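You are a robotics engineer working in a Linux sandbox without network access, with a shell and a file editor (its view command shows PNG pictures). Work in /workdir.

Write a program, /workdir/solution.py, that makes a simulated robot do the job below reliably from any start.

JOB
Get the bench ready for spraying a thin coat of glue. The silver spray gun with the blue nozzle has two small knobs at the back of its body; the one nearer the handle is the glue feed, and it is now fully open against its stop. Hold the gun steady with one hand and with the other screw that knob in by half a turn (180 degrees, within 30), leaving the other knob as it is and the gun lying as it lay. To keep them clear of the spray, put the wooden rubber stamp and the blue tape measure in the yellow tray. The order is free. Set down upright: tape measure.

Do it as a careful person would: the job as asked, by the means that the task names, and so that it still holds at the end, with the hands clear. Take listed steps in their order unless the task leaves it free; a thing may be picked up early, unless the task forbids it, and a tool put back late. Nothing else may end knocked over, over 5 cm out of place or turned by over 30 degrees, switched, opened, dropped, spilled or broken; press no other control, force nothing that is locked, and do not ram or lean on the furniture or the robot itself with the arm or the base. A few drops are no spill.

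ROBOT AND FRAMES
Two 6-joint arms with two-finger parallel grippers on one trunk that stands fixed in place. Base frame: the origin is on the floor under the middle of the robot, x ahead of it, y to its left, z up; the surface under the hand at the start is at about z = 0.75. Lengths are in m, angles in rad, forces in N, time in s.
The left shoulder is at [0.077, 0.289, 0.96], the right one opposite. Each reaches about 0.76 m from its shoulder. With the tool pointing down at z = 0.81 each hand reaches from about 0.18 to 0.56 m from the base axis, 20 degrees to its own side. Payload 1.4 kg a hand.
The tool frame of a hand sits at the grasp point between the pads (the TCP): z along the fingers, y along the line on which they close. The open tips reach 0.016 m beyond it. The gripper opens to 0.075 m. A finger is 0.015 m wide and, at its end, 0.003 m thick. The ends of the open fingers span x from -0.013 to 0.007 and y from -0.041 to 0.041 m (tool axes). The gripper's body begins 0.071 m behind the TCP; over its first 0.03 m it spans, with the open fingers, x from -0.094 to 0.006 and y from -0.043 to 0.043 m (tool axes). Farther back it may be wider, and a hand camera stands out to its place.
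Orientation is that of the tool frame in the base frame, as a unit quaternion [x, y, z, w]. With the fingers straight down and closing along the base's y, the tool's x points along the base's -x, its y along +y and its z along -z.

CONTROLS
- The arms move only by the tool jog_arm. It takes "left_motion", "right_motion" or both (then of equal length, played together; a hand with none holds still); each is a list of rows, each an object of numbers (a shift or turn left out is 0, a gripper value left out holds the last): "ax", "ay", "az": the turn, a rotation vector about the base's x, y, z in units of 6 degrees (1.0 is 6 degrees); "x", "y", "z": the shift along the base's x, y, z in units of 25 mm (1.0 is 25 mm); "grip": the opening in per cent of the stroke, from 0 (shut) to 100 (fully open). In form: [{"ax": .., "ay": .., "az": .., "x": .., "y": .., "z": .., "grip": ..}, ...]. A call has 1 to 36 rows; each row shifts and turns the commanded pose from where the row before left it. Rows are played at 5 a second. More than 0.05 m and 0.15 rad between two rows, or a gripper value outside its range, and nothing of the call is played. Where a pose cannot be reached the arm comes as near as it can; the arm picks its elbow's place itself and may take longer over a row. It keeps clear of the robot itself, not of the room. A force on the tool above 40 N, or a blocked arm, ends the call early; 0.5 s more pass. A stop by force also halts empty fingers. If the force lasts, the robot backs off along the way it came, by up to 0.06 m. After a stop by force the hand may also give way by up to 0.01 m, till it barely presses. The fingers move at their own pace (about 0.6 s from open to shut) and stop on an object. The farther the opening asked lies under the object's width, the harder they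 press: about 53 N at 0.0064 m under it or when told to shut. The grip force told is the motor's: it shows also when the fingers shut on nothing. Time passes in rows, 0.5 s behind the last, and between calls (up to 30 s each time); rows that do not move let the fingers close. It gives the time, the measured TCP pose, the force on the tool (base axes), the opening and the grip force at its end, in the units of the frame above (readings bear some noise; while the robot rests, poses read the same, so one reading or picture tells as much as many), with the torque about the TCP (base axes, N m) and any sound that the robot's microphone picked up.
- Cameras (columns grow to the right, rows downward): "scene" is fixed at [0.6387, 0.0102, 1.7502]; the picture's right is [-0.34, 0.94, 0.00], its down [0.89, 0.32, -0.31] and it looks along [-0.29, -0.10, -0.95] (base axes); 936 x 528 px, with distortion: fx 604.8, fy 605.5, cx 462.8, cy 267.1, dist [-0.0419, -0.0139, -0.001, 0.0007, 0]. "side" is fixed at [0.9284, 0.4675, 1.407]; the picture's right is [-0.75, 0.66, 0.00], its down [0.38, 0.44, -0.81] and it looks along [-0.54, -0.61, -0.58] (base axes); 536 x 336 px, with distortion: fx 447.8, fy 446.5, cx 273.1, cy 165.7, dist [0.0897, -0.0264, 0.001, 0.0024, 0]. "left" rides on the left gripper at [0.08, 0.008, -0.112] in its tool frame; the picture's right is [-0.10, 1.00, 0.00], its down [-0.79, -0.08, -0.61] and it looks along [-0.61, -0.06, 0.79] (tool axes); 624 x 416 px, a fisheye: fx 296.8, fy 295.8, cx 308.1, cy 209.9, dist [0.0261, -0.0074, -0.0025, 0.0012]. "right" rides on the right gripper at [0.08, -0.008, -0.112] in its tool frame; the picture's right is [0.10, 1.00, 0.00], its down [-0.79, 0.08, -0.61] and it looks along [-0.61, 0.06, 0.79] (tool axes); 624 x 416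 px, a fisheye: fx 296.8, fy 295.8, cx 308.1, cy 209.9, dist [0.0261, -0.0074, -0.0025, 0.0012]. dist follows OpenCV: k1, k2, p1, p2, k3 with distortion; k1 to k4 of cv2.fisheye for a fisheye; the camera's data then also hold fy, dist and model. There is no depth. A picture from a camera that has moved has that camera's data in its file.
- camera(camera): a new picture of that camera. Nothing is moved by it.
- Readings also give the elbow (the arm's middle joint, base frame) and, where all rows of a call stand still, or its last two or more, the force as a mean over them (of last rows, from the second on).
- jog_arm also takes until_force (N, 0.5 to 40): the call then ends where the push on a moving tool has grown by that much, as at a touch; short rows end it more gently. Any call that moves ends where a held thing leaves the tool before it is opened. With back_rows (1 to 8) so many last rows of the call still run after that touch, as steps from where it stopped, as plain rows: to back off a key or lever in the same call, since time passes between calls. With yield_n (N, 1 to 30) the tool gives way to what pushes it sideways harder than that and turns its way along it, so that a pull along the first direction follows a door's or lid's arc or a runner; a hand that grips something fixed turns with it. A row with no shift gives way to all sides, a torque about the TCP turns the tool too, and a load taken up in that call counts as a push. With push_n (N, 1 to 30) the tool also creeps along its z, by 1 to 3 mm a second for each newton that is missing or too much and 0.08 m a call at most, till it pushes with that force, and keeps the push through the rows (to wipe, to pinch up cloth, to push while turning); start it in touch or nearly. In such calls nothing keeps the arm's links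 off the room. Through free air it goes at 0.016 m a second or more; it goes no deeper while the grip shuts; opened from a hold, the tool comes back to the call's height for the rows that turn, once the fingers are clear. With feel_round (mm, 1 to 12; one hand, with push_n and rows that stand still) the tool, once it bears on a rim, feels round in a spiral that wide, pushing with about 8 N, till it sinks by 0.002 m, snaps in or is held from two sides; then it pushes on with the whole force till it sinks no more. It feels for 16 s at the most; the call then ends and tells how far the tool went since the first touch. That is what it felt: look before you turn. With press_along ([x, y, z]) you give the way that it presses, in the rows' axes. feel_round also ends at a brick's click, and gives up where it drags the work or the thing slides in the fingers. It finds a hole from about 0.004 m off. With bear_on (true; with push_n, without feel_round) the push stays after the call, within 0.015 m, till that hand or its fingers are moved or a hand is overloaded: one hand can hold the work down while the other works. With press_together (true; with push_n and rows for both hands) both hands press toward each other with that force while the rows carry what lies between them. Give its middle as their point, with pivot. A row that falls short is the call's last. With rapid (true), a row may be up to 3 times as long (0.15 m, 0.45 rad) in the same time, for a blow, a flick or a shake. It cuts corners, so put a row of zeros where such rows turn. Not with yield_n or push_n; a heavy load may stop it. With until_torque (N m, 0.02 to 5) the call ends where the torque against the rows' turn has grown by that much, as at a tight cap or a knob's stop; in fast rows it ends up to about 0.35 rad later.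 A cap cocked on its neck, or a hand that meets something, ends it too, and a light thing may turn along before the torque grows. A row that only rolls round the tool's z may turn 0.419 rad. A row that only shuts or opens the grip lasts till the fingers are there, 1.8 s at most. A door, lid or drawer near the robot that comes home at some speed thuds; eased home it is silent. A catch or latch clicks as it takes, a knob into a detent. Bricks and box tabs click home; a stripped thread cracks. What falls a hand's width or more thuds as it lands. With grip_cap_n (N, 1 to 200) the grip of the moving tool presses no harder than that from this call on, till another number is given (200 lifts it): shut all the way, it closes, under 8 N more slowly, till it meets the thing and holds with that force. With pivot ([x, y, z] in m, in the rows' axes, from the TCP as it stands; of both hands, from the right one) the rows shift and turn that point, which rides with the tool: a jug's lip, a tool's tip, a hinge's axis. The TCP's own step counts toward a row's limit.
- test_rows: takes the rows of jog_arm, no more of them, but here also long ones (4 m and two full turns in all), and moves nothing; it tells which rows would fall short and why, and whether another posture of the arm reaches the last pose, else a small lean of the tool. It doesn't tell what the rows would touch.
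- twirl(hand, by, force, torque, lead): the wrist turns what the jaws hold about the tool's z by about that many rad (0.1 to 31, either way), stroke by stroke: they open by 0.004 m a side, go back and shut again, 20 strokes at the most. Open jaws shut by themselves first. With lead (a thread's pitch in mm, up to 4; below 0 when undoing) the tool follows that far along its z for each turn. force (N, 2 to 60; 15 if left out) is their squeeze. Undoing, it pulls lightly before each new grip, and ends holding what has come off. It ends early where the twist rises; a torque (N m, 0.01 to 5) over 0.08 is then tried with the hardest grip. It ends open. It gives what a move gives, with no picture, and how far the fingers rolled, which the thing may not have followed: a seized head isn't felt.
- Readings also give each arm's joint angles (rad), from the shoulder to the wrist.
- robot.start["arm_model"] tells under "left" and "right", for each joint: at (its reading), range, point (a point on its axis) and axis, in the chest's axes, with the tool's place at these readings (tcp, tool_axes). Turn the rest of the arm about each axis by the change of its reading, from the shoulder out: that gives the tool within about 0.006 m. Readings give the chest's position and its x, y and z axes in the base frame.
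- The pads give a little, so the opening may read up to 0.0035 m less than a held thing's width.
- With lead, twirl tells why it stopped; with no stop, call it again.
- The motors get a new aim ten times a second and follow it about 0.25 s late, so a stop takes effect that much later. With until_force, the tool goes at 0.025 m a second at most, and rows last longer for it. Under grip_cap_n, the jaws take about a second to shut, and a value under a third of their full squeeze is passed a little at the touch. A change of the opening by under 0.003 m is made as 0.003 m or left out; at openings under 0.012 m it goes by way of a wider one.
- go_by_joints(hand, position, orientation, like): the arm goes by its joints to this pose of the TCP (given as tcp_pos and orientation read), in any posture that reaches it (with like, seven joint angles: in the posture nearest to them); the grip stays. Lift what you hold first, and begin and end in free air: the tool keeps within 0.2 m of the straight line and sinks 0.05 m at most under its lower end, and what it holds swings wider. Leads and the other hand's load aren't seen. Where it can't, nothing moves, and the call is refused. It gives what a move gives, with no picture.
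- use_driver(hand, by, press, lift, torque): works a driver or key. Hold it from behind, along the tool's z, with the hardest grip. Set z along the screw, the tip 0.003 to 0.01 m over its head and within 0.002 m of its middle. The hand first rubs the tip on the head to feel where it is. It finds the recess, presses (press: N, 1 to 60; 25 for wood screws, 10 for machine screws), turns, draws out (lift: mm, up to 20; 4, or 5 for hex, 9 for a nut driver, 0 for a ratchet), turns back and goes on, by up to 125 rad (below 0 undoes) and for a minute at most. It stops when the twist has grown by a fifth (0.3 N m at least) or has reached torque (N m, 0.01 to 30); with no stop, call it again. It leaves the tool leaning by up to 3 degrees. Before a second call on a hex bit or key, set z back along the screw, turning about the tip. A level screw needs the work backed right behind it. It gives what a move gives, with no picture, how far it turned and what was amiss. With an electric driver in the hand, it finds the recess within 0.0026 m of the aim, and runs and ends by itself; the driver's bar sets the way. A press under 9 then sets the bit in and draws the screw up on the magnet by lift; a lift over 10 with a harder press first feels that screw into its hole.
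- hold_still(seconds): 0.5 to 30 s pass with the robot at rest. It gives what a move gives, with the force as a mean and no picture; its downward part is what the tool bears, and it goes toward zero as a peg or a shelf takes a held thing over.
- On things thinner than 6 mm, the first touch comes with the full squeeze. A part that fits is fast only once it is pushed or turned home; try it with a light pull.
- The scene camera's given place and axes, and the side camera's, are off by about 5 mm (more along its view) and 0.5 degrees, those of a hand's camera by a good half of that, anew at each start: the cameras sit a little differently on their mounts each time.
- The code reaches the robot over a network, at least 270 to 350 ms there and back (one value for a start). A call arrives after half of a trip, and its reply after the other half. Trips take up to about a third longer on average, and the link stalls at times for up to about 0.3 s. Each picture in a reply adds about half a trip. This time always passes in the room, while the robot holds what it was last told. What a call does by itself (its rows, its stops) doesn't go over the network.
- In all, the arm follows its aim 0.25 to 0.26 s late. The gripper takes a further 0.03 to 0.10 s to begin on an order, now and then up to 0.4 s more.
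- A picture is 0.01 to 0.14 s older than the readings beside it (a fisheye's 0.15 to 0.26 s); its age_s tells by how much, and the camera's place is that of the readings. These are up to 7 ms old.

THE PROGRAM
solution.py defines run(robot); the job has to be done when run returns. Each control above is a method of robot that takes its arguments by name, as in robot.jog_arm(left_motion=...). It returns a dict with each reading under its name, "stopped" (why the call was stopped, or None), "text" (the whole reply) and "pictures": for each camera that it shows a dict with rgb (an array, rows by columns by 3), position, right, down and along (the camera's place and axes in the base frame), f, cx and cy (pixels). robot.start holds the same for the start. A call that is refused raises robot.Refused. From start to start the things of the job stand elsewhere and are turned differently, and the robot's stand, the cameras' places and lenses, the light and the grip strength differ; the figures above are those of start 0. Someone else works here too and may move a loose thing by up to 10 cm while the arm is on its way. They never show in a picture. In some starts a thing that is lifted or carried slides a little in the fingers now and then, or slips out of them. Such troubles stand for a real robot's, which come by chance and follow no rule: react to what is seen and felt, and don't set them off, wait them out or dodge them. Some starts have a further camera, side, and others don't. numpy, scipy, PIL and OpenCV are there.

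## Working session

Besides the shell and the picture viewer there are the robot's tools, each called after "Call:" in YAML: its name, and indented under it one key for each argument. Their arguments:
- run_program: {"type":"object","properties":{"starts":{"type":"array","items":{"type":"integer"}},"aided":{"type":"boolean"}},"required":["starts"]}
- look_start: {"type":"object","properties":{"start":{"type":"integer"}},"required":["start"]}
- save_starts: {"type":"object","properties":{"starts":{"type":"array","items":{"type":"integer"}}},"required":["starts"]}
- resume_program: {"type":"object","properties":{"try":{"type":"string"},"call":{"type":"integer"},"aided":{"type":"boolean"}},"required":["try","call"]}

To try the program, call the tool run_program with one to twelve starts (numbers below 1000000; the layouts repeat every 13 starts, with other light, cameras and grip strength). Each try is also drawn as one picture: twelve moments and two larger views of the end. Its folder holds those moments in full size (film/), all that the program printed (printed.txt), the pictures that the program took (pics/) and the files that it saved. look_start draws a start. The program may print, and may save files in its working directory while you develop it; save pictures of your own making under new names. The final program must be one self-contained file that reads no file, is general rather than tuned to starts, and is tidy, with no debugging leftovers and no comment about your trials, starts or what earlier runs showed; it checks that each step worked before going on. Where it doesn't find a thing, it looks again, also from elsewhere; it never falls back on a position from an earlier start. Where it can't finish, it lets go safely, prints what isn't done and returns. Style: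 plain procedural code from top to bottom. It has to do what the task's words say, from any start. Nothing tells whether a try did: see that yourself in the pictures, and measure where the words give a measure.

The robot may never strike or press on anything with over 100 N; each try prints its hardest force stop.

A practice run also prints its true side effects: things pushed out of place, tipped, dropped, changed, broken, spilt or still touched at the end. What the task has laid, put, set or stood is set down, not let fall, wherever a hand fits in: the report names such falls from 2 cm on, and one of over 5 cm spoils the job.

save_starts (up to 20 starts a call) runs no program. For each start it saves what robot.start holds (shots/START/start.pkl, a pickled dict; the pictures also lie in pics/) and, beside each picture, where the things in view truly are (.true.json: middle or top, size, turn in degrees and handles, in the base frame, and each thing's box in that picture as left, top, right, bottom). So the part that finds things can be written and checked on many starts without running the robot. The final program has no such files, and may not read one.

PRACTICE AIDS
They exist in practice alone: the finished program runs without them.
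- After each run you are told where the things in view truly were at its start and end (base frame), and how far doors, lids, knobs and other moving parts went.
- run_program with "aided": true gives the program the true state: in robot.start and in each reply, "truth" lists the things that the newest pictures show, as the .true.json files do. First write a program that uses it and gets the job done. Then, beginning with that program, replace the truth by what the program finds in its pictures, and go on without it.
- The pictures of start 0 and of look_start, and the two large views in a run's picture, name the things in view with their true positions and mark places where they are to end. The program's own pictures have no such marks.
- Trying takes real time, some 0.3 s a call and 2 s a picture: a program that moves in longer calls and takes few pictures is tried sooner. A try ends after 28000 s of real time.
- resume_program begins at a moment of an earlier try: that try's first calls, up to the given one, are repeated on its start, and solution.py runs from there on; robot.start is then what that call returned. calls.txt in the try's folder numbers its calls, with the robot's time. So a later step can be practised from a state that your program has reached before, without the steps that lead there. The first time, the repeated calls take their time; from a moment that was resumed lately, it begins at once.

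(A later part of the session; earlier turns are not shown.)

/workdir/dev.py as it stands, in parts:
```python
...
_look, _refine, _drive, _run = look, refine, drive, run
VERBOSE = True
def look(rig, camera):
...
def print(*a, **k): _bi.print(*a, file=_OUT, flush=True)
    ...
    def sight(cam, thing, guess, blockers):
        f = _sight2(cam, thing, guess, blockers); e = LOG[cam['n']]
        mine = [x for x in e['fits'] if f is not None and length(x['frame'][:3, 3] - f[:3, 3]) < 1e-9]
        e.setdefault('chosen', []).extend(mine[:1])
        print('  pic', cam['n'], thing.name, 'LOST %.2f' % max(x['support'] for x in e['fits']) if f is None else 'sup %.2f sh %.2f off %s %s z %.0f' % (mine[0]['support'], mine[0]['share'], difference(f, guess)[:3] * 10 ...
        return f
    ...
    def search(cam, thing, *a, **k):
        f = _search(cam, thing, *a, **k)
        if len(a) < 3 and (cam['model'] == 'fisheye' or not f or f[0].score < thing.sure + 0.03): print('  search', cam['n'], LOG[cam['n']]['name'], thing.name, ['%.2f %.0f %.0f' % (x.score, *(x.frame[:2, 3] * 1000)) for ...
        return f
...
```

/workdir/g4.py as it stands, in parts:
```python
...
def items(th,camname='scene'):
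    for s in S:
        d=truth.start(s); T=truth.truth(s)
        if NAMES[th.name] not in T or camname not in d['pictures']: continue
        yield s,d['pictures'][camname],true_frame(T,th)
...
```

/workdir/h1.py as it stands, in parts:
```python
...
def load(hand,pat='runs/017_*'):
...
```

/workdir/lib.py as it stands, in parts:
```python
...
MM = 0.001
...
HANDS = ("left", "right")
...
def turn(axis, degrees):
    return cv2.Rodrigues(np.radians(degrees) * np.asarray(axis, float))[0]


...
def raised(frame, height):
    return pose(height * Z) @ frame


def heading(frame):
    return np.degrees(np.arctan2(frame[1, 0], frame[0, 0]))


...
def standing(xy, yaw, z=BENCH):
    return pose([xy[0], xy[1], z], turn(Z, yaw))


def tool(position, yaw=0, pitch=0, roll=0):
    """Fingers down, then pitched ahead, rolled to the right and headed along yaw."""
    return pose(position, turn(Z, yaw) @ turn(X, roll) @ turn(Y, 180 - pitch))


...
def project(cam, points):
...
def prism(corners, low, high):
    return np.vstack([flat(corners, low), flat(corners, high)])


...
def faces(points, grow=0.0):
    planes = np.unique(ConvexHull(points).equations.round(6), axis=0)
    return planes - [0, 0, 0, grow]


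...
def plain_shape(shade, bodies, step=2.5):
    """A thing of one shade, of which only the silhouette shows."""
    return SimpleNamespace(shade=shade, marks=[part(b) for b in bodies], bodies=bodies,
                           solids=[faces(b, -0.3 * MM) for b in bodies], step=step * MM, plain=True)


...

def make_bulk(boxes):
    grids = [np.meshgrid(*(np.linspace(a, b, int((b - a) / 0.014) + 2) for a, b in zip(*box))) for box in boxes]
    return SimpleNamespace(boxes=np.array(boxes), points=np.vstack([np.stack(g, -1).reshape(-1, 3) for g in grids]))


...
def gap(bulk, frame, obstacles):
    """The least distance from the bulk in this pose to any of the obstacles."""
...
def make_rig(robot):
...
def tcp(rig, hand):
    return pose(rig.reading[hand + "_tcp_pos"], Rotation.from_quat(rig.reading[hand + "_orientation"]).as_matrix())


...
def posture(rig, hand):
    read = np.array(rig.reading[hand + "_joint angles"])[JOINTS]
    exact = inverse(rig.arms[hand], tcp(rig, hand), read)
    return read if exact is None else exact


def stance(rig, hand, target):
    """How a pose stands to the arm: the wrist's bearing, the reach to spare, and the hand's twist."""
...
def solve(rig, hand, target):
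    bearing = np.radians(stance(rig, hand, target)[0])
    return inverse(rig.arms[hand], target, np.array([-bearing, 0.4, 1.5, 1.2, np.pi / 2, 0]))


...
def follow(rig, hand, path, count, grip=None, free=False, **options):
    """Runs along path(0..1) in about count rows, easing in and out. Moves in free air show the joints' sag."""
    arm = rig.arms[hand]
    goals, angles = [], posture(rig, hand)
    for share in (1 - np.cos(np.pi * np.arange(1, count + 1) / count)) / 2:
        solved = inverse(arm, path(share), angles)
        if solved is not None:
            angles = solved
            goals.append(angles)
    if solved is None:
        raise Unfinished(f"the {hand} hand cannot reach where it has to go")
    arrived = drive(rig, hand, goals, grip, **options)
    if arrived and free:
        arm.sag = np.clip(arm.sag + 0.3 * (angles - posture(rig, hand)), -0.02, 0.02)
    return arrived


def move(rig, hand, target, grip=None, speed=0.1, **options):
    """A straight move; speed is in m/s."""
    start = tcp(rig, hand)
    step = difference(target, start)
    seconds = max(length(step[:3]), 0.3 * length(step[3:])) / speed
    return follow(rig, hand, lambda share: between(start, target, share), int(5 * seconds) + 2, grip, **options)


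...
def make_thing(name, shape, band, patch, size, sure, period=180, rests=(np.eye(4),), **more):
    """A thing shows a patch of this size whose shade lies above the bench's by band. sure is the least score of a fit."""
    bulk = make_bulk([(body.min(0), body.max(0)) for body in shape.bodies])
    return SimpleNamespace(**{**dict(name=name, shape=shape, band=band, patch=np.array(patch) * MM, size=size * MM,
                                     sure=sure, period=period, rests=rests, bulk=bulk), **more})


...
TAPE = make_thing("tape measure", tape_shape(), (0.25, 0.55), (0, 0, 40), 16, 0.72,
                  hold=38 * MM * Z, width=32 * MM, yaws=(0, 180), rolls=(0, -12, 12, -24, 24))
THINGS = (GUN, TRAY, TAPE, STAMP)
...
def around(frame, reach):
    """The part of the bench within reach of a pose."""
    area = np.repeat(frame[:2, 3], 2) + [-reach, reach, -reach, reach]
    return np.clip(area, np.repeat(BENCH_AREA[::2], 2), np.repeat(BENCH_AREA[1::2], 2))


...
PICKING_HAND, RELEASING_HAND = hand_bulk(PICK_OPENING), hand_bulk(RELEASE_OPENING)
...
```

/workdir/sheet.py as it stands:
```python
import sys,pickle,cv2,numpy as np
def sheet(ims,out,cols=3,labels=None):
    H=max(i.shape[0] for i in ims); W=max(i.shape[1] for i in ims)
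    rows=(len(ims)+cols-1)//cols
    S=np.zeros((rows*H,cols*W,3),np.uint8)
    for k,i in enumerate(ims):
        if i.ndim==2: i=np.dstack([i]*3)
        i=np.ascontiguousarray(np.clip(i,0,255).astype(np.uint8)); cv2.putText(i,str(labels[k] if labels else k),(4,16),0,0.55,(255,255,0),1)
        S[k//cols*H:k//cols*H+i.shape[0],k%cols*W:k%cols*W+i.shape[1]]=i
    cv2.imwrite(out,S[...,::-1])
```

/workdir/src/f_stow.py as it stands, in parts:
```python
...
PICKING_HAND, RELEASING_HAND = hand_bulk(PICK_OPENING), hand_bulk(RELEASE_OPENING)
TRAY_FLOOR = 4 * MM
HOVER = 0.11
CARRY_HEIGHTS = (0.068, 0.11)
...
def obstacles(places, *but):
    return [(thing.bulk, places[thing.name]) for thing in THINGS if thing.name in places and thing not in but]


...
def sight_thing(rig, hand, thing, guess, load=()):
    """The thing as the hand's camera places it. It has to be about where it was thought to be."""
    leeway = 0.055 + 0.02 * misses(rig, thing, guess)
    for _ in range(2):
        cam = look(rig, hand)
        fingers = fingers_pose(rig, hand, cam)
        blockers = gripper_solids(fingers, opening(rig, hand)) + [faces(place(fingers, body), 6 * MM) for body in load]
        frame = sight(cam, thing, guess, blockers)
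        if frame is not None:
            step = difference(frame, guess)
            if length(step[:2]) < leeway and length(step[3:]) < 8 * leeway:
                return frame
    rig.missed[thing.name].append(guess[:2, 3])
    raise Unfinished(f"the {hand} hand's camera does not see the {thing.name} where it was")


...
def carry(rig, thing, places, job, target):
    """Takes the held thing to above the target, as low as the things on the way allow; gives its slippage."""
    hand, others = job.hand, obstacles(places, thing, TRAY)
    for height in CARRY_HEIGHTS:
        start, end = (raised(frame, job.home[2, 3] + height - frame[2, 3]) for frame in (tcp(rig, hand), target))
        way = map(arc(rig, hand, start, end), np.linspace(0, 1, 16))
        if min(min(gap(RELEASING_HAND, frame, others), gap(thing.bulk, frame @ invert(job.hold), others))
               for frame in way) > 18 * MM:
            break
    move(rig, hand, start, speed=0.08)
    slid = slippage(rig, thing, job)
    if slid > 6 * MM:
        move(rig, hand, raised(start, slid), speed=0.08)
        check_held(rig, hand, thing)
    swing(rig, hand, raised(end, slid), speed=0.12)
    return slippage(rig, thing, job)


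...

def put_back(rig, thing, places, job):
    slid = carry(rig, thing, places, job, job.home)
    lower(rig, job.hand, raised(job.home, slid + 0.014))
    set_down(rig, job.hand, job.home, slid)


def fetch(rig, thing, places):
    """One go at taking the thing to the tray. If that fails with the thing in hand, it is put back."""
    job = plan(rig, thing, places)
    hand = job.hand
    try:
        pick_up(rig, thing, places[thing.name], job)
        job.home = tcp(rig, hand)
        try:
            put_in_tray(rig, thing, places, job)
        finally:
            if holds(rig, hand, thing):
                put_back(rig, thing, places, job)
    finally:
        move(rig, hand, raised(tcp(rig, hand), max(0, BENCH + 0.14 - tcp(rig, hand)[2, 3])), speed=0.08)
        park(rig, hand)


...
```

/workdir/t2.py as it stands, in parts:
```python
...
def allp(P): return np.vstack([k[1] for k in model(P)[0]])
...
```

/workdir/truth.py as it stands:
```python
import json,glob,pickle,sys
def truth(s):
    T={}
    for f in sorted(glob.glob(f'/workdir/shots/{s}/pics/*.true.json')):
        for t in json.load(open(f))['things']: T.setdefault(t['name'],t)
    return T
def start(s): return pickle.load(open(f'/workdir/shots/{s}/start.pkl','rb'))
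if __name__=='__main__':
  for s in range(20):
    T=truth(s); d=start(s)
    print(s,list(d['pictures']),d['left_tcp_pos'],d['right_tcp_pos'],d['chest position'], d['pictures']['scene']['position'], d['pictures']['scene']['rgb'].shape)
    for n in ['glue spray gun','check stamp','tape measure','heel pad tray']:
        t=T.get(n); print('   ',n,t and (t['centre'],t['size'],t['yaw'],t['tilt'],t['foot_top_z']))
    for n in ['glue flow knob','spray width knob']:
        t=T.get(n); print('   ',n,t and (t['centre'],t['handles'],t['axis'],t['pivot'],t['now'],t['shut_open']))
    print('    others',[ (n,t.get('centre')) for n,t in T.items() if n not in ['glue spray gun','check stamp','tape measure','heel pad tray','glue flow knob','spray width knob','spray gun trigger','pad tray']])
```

View /workdir/v/a.png

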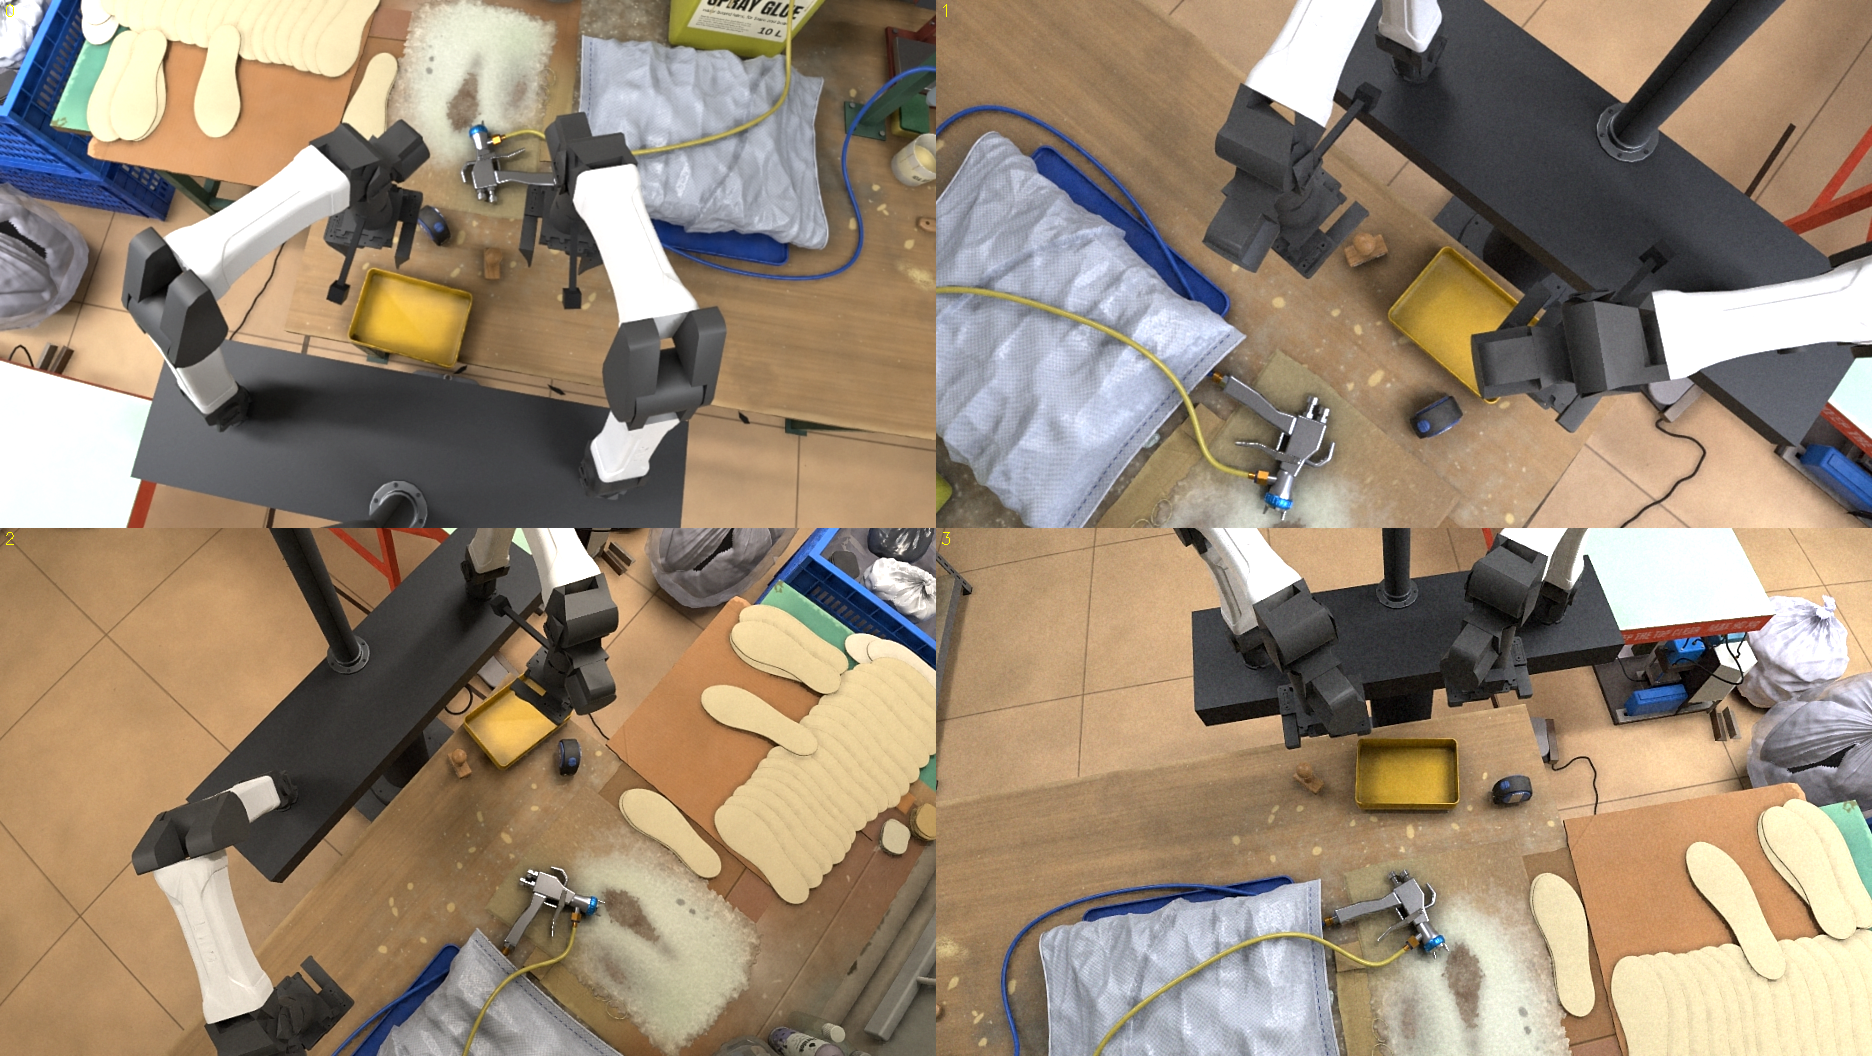

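```bash
cd /workdir; cat > k2.py <<'E'
import pickle,sys
from lib import *
from scipy.optimize import least_squares
def bp(cam,px,z):
    r=least_squares(lambda p: project(cam,np.array([p[0],p[1],z]))-px,[0.2,0]); return (r.x*1000).round()
P={200:[(165,338),(132,476),(690,421)],203:[(1790-936,447),(1358-936,110),(1365-936,0)],206:[(277,881-528),(188,797-528),(420,728-528)],209:[(1194-936,712-528),(1192-936,611-528),(1622-936,645-528)]}
for s,ps in P.items():
    cam=pickle.load(open(f'shots/{s}/start.pkl','rb'))['pictures']['scene']
    print(s,[bp(cam,np.array(p),0.96) for p in ps],[bp(cam,np.array(p),0.93) for p in ps])
cam=pickle.load(open(f'shots/209/start.pkl','rb'))['pictures']['scene']
for z in (.9,.88,.86): print(z,bp(cam,np.array([1203-936,727-528]),z))
from sheet import sheet
ims=[]
box=prism([(-130,-410),(-130,410),(130,410),(130,-410)],900,960)
for s in range(210,219):
    cam=pickle.load(open(f'shots/{s}/start.pkl','rb'))['pictures']['scene']
    im=np.ascontiguousarray(np.clip(cam['rgb']*1.6,0,255).astype(np.uint8))
    px=project(cam,box)
    for a,b in [(0,1),(1,2),(2,3),(3,0),(4,5),(5,6),(6,7),(7,4),(0,4),(1,5),(2,6),(3,7)]:
        pts=project(cam,np.linspace(box[a],box[b],30)); cv2.polylines(im,[np.int32(pts)],False,(255,0,0),1)
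    ims.append(cv2.resize(im,None,fx=.66,fy=.66,interpolation=cv2.INTER_AREA))
sheet(ims,'v/a.png',3)
E
python3 k2.py
```

```text
200 [array([144., 380.]), array([-52., 372.]), array([ 152., -391.])] [array([145., 398.]), array([-58., 389.]), array([ 153., -403.])]
203 [array([205., 365.]), array([ 206., -288.]), array([  85., -378.])] [array([197., 380.]), array([ 198., -298.]), array([  71., -391.])]
206 [array([ 213., -404.]), array([  -8., -407.]), array([215., -48.])] [array([ 204., -411.]), array([ -25., -413.]), array([206., -42.])]
209 [array([ 241., -390.]), array([  27., -388.]), array([237., 365.])] [array([ 222., -401.]), array([  -1., -398.]), array([217., 384.])]
0.9 [ 236. -396.]
0.88 [ 224. -403.]
0.86 [ 212. -409.]
```

View /workdir/v/a.png

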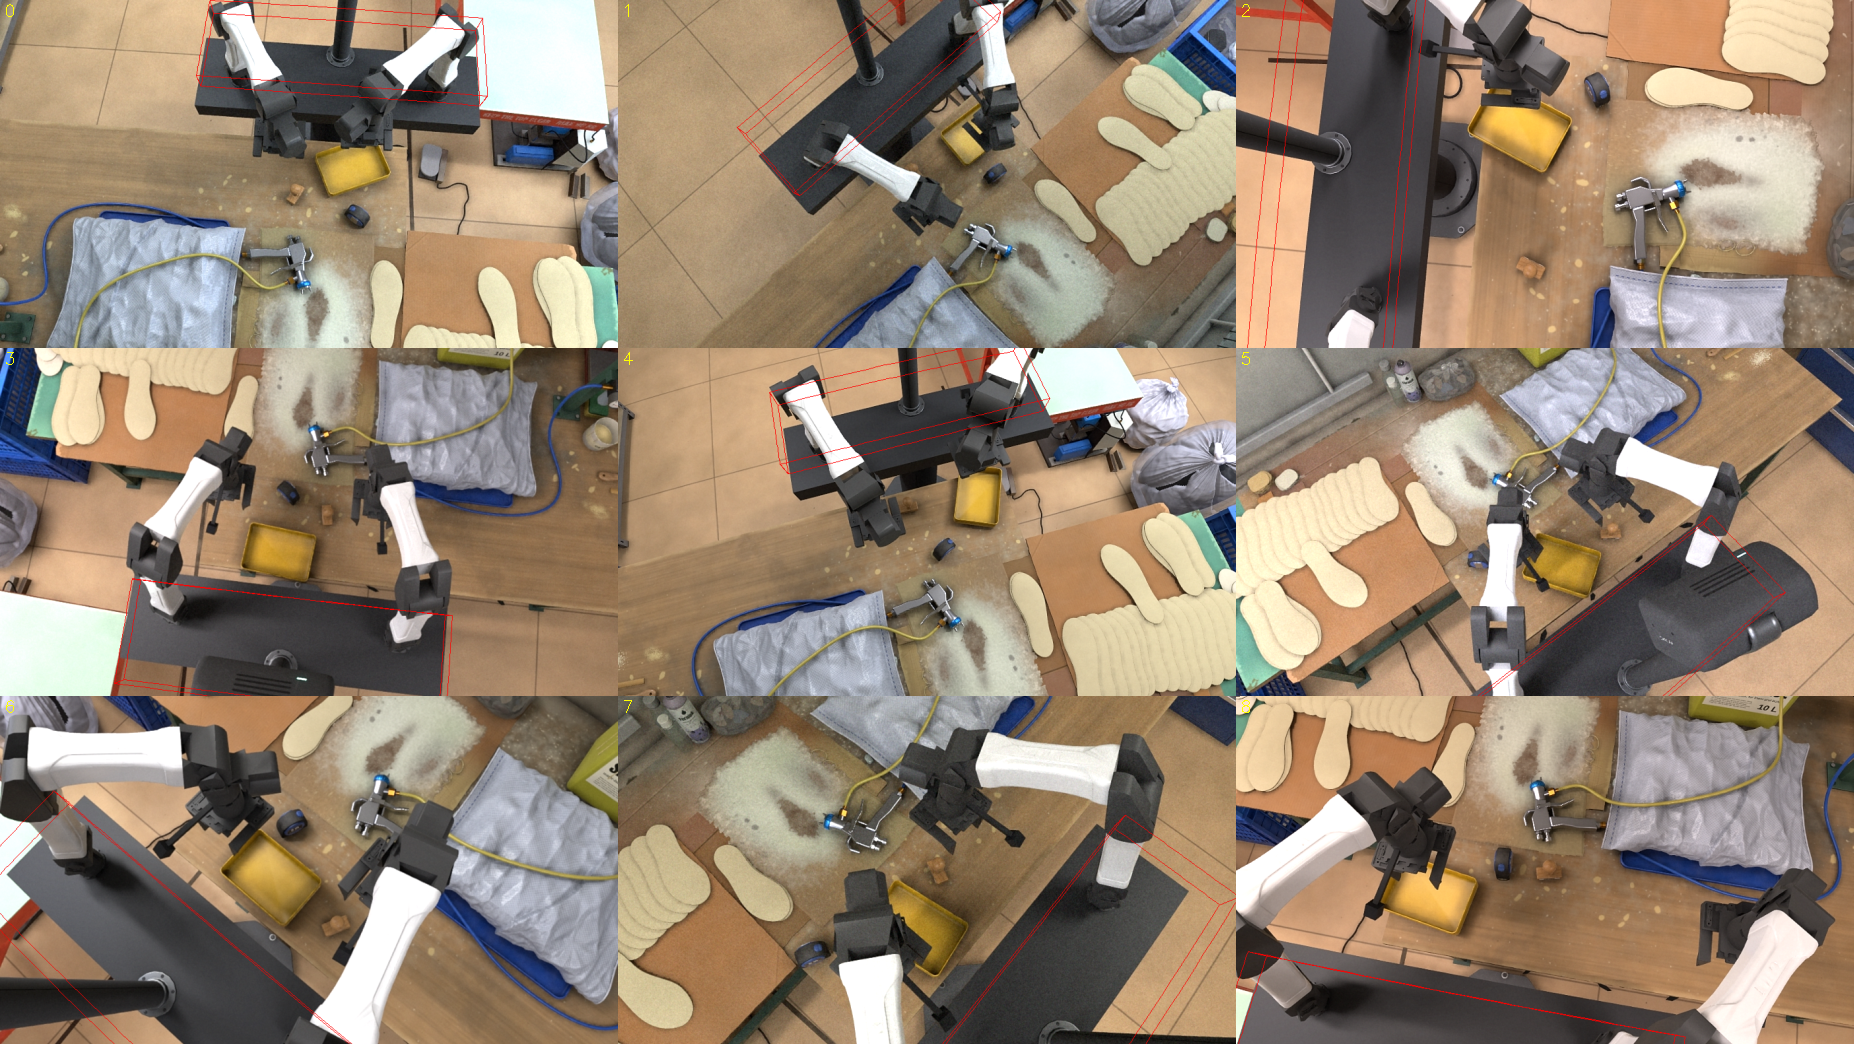

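```bash
cd /workdir; cat > k2.py <<'E'
import pickle,sys
from lib import *
from sheet import sheet
ims=[]
box=prism([(-85,-440),(-85,440),(155,440),(155,-440)],775,825)
cams=[pickle.load(open(f'shots/{s}/start.pkl','rb'))['pictures']['scene'] for s in (210,211,212,213,214,217)]
L=pickle.load(open('runs/022_start409/log.pkl','rb')); cams+=[L[17]['cam'],L[28]['cam'],pickle.load(open('runs/021_start307/log.pkl','rb'))[6]['cam']]
for cam in cams:
    im=np.ascontiguousarray(np.clip(cam['rgb']*1.6,0,255).astype(np.uint8))
    for a,b in [(0,1),(1,2),(2,3),(3,0),(4,5),(5,6),(6,7),(7,4),(0,4),(1,5),(2,6),(3,7)]:
        pts=project(cam,np.linspace(box[a],box[b],60)); cv2.polylines(im,[np.int32(pts)],False,(255,0,0),1)
    f=560/im.shape[1]
    ims.append(cv2.resize(im,None,fx=f,fy=f,interpolation=cv2.INTER_AREA))
sheet(ims,'v/a.png',3)
E
python3 k2.py
```

```text
(no output)
```

View /workdir/v/a.png

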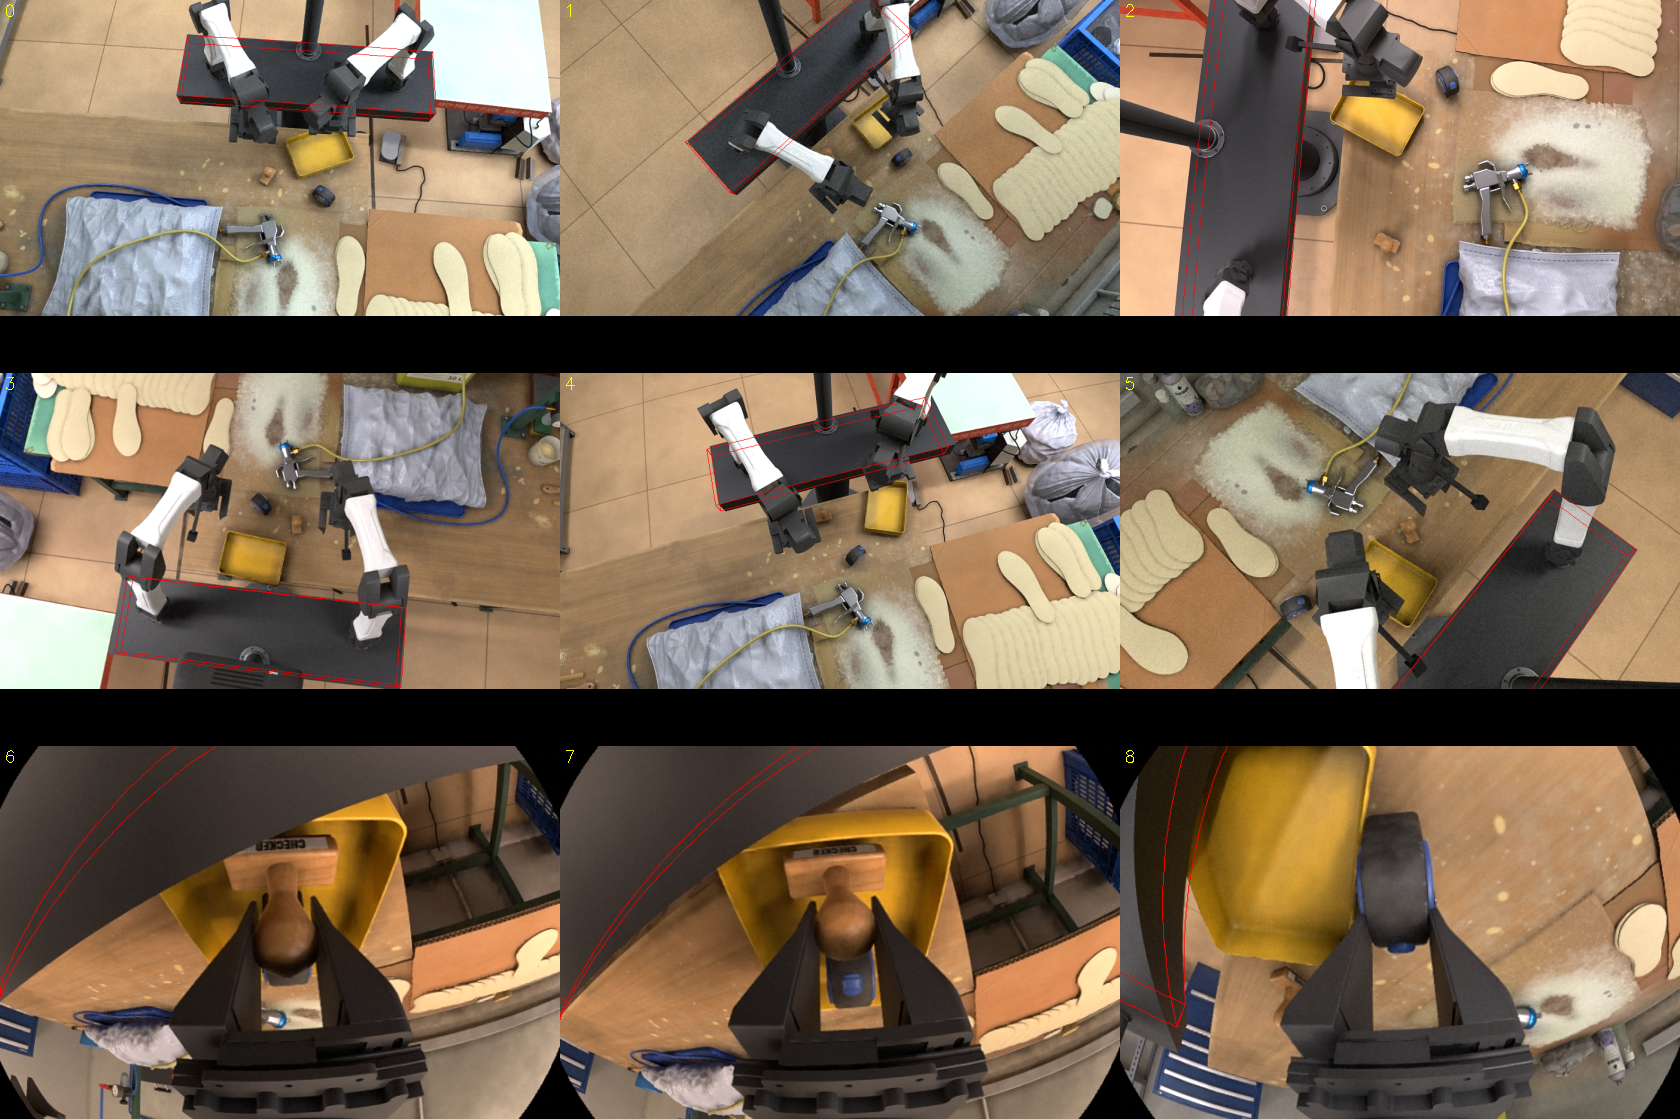

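```bash
cd /workdir; sed -i 's/^VERBOSE = True/VERBOSE = False/' dev.py; python3 - <<'E'
def rep(p,a,b,n=1):
    s=open(p).read(); assert s.count(a)>=1,(p,a); s=s.replace(a,b) if n==0 else s.replace(a,b,n); open(p,'w').write(s)
rep('src/b_shapes.py','''def make_bulk(boxes):''','''BEAM = prism([(-90, -445), (-90, 445), (175, 445), (175, -445)], 775, 832)  # the part of the stand that bears the arms


def make_bulk(boxes):''')
rep('src/f_stow.py','''    return [(thing.bulk, places[thing.name]) for thing in THINGS if thing.name in places and thing not in but]
''','''    names = set(places) - {thing.name for thing in but}
    return [(STAND, np.eye(4))] + [(thing.bulk, places[thing.name]) for thing in THINGS if thing.name in names]
''')
rep('src/f_stow.py','''TRAY_FLOOR = 4 * MM
''','''STAND = make_bulk([(BEAM.min(0), BEAM.max(0))])
TRAY_FLOOR = 4 * MM
''')
rep('src/f_stow.py','''        frame = sight(cam, thing, guess, blockers)
''','''        frame = sight(cam, thing, guess, blockers + [faces(BEAM)])
''')
rep('src/d_motion.py','''arm.sag + 0.3 * (angles - posture(rig, hand)), -0.02, 0.02)''','''arm.sag + 0.3 * np.clip(angles - posture(rig, hand), -0.02, 0.02), -0.025, 0.025)''')
rep('src/f_stow.py','''    move(rig, hand, start, speed=0.08)
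''','''    move(rig, hand, start, speed=0.08, free=True)
''')
rep('src/f_stow.py','''raised(start, slid), speed=0.08)''','''raised(start, slid), speed=0.08, free=True)''')
rep('src/f_stow.py','''raised(end, slid), speed=0.12)''','''raised(end, slid), speed=0.12, free=True)''')
rep('src/f_stow.py','''        job.home = tcp(rig, hand)
        try:
''','''        job.home, unloaded = tcp(rig, hand), rig.arms[hand].sag
        try:
''')
rep('src/f_stow.py','''                put_back(rig, thing, places, job)
''','''                put_back(rig, thing, places, job)
            rig.arms[hand].sag = unloaded
''')
E
cat src/[a-z]_*.py > lib.py; cat > k3.py <<'E'
import pickle,glob,sys
from lib import *
def lying(rotation):
    bodies=[b@rotation.T for b in TAPE.shape.bodies]; allp=np.vstack(bodies)
    shift=np.r_[(allp.min(0)+allp.max(0))[:2]/2,allp.min(0)[2]]
    return plain_shape(inky,[b-shift for b in bodies])
END=make_thing('end',lying(turn(Y,-90)),TAPE.band,(0,0,40),16,.72,360)
SIDE=make_thing('side',lying(turn(X,90)),TAPE.band,(0,0,25),22,.72,360)
def test(run,i,near):
    e=pickle.load(open(f'runs/{run}/log.pkl','rb'))[i]; cam=e['cam']; blockers=e['fits'][0]['blockers']
    out=[]
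    for t in (TAPE,END,SIDE):
        f=search(cam,t,around(standing(near,0),0.05),blockers,1)
        out.append('%s %.2f/%.2f (%.0f)'%(t.name[:4],f[0].score,f[0].support,heading(f[0].frame)) if f else 'none')
    print(run,i,out)
if __name__=='__main__':
    for i in (3,4,5): test('022_start405',i,(.445,.085))
    for i in (7,9,10,11,12,13): test('022_start405',i,(.425,.068))
    for i in (18,19,27,28,53): test('022_start405',i,(.275,.02))
    for i in (18,20): test('021_start307',i,(.244,-.06))
E
python3 k3.py
```

```text
022_start405 3 ['tape 0.93/0.92 (56)', 'end 0.93/0.92 (-124)', 'side 0.56/0.47 (56)']
022_start405 4 ['tape 0.92/0.89 (55)', 'end 0.91/0.88 (-124)', 'side 0.49/0.29 (-145)']
022_start405 5 ['tape 0.90/0.84 (55)', 'end 0.84/0.74 (-125)', 'side 0.52/0.43 (58)']
022_start405 7 ['tape 0.60/0.49 (9)', 'end 0.62/0.56 (-108)', 'side 0.51/0.45 (6)']
022_start405 9 ['tape 0.56/0.83 (10)', 'end 0.56/0.82 (-169)', 'side 0.46/0.48 (-175)']
022_start405 10 ['tape 0.76/0.61 (13)', 'end 0.88/0.82 (-168)', 'side 0.62/0.43 (47)']
022_start405 11 ['tape 0.84/0.77 (-171)', 'end 0.80/0.70 (-171)', 'side 0.51/0.39 (-174)']
022_start405 12 ['tape 0.87/0.82 (9)', 'end 0.85/0.78 (-171)', 'side 0.52/0.41 (17)']
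022_start405 13 ['tape 0.71/0.76 (10)', 'end 0.56/0.46 (-172)', 'side 0.29/0.26 (109)']
022_start405 18 ['tape 0.66/0.67 (115)', 'end 0.73/0.80 (115)', 'side 0.48/0.44 (-143)']
022_start405 19 ['tape 0.88/0.87 (111)', 'end 0.88/0.86 (110)', 'side 0.51/0.48 (-61)']
022_start405 27 ['tape 0.65/0.64 (113)', 'end 0.77/0.87 (115)', 'side 0.50/0.47 (120)']
022_start405 28 ['tape 0.76/0.67 (110)', 'end 0.77/0.69 (111)', 'side 0.53/0.43 (109)']
022_start405 53 ['tape 0.78/0.70 (110)', 'end 0.79/0.72 (111)', 'side 0.53/0.43 (109)']
021_start307 18 ['tape 0.72/0.65 (115)', 'end 0.74/0.69 (-63)', 'side 0.54/0.51 (118)']
021_start307 20 ['tape 0.81/0.74 (116)', 'end 0.81/0.77 (113)', 'side 0.53/0.44 (-65)']
```

```bash
cd /workdir; cat p1.py; cat > k4.py <<'E'
import pickle
from lib import *
class R: start=pickle.load(open('shots/200/start.pkl','rb'))
rig=make_rig(R)
print(np.degrees(rig.arms['left'].limits).round())
def ok(hand,t):
    _,spare,tw=stance(rig,hand,raised(t,0.11))
    return spare>0.018 and abs(tw)<105 and solve(rig,hand,raised(t,.11)) is not None and solve(rig,hand,t) is not None and gap(PICKING_HAND,t,[(STAND,np.eye(4))])>0.01
for x,y in [(.28,.1),(.35,-.1),(.35,.1),(.42,0),(.42,.15),(.48,.05)]:
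    for p in (45,-25,-38):
        print(x,y,p,' '.join(''.join(h[0] if ok(h,tool([x,y,.785],yaw,p)) else '.' for h in HANDS) for yaw in range(-180,180,20)))
E
python3 k4.py
```

```text
from lib import *
import truth,time,f9
np.set_printoptions(precision=0,suppress=True,linewidth=200)
for s in range(13):
    d=truth.start(s); T=truth.truth(s)
    rig=make_rig(SimpleNamespace(start=d))
    places={th.name:f9.true_frame(T,th) for th in THINGS}
    out=str(s)
    for th in (TAPE,STAMP):
        t0=time.time()
        try: job=plan(rig,th,places)
        except Unfinished as e: out+=' FAIL'; continue
        tr=places['tray']; P=places[th.name]@job.grasp; Q=tr@job.spot@job.hold
        o=obstacles(places,th); res=[(PICKING_HAND, places[GUN.name] @ g) for g in (hook_grasp(), knob_grasp(FIRST_ROLL, 12))]
        out+=' | %s %s lean %2.0f tw %4.0f %4.0f sp %3.0f %3.0f spot %s %4.0f gaps %3.0f %3.0f %3.0f %3.0f %.1fs'%(th.name[:2],job.hand[0],np.degrees(np.arccos(-job.grasp[2,2])),stance(rig,job.hand,P)[2],stance(rig,job.hand,Q)[2],stance(rig,job.hand,P)[1]*1000,stance(rig,job.hand,Q)[1]*1000,job.spot[:2,3]*1000,heading(job.spot),gap(PICKING_HAND,P,o)*1000,gap(RELEASING_HAND,Q,o)*1000,gap(th.bulk,tr@job.spot,o)*1000,gap(th.bulk,tr@job.spot,res)*1000,time.time()-t0)
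        places[th.name]=tr@job.spot
    print(out,flush=True)
# reach check
rng=np.random.default_rng(0); R=[]
for _ in range(400):
    T=tool([rng.uniform(.2,.6),rng.uniform(-.2,.3),rng.uniform(.78,.92)],rng.uniform(-150,90),rng.choice([0,12,24,36]))
    b,sp,tw=stance(rig,'left',T); R.append((sp,tw,solve(rig,'left',T) is not None))
R=np.array(R); ok=(R[:,0]>.018)&(abs(R[:,1])<105)
print('said ok',ok.sum(),'of them unsolved',(R[ok,2]==0).sum(),R[ok&(R[:,2]==0),:2]*[1000,1],'least spare solved',np.sort(R[R[:,2]==1,0])[:8]*1000)
[[-148.  173.]
 [ -88.  118.]
 [   2.  175.]
 [ -88.   88.]
 [   2.  178.]
 [-118.  118.]]
0.28 0.1 45 .. .. .. l. l. l. .. .. .. .. .. .. .. .r .r .r .. ..
0.28 0.1 -25 .. .. .. .. l. l. lr lr lr l. l. l. l. l. .. .. .. ..
0.28 0.1 -38 .. .. .. .. l. .. .r .r .. .. l. l. l. l. .. .. .. ..
0.35 -0.1 45 .. .. .. l. l. l. l. lr lr lr lr .r .r .r .r .. .. ..
0.35 -0.1 -25 .. l. .. .. .. .r .r .r .r .. .. .. l. .. .r .r .. ..
0.35 -0.1 -38 .. l. .. .. .. .r .r .r .. .. .. .. l. .. .. .r .. ..
0.35 0.1 45 .. .. .. .. l. l. l. l. lr lr lr lr .r .r .r .r .. ..
0.35 0.1 -25 .. l. l. l. l. .. .r .. .. .. l. l. l. l. .. .. .. ..
0.35 0.1 -38 .. l. l. l. .. .. .r .. .. .. .. l. l. l. .. .. .. ..
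0.42 0 45 .. .. .. l. l. l. l. lr lr lr lr lr .r .r .r .r .. ..
0.42 0 -25 .. l. l. .. .. .r .r .. .. .. .. .. l. l. .. .. .. ..
0.42 0 -38 .. l. l. .. .. .r .r .. .. .. .. .. l. l. .. .. .. ..
0.42 0.15 45 .. .. .. .. l. l. l. l. l. l. lr lr lr .r .r .. .. ..
0.42 0.15 -25 .. .. l. l. l. .. .. .. .. .. .. l. l. l. l. .. .. ..
0.42 0.15 -38 .. .. l. l. l. .. .. .. .. .. .. .. l. l. l. .. .. ..
0.48 0.05 45 .. .. .. .. l. l. l. l. lr lr lr lr .r .r .r .. .. ..
0.48 0.05 -25 .. .. l. .. .. .. .. .. .. .. .. .. .. l. .. .. .. ..
0.48 0.05 -38 .. .. l. .. .. .r .. .. .. .. .. .. .. l. .. .. .. ..
```

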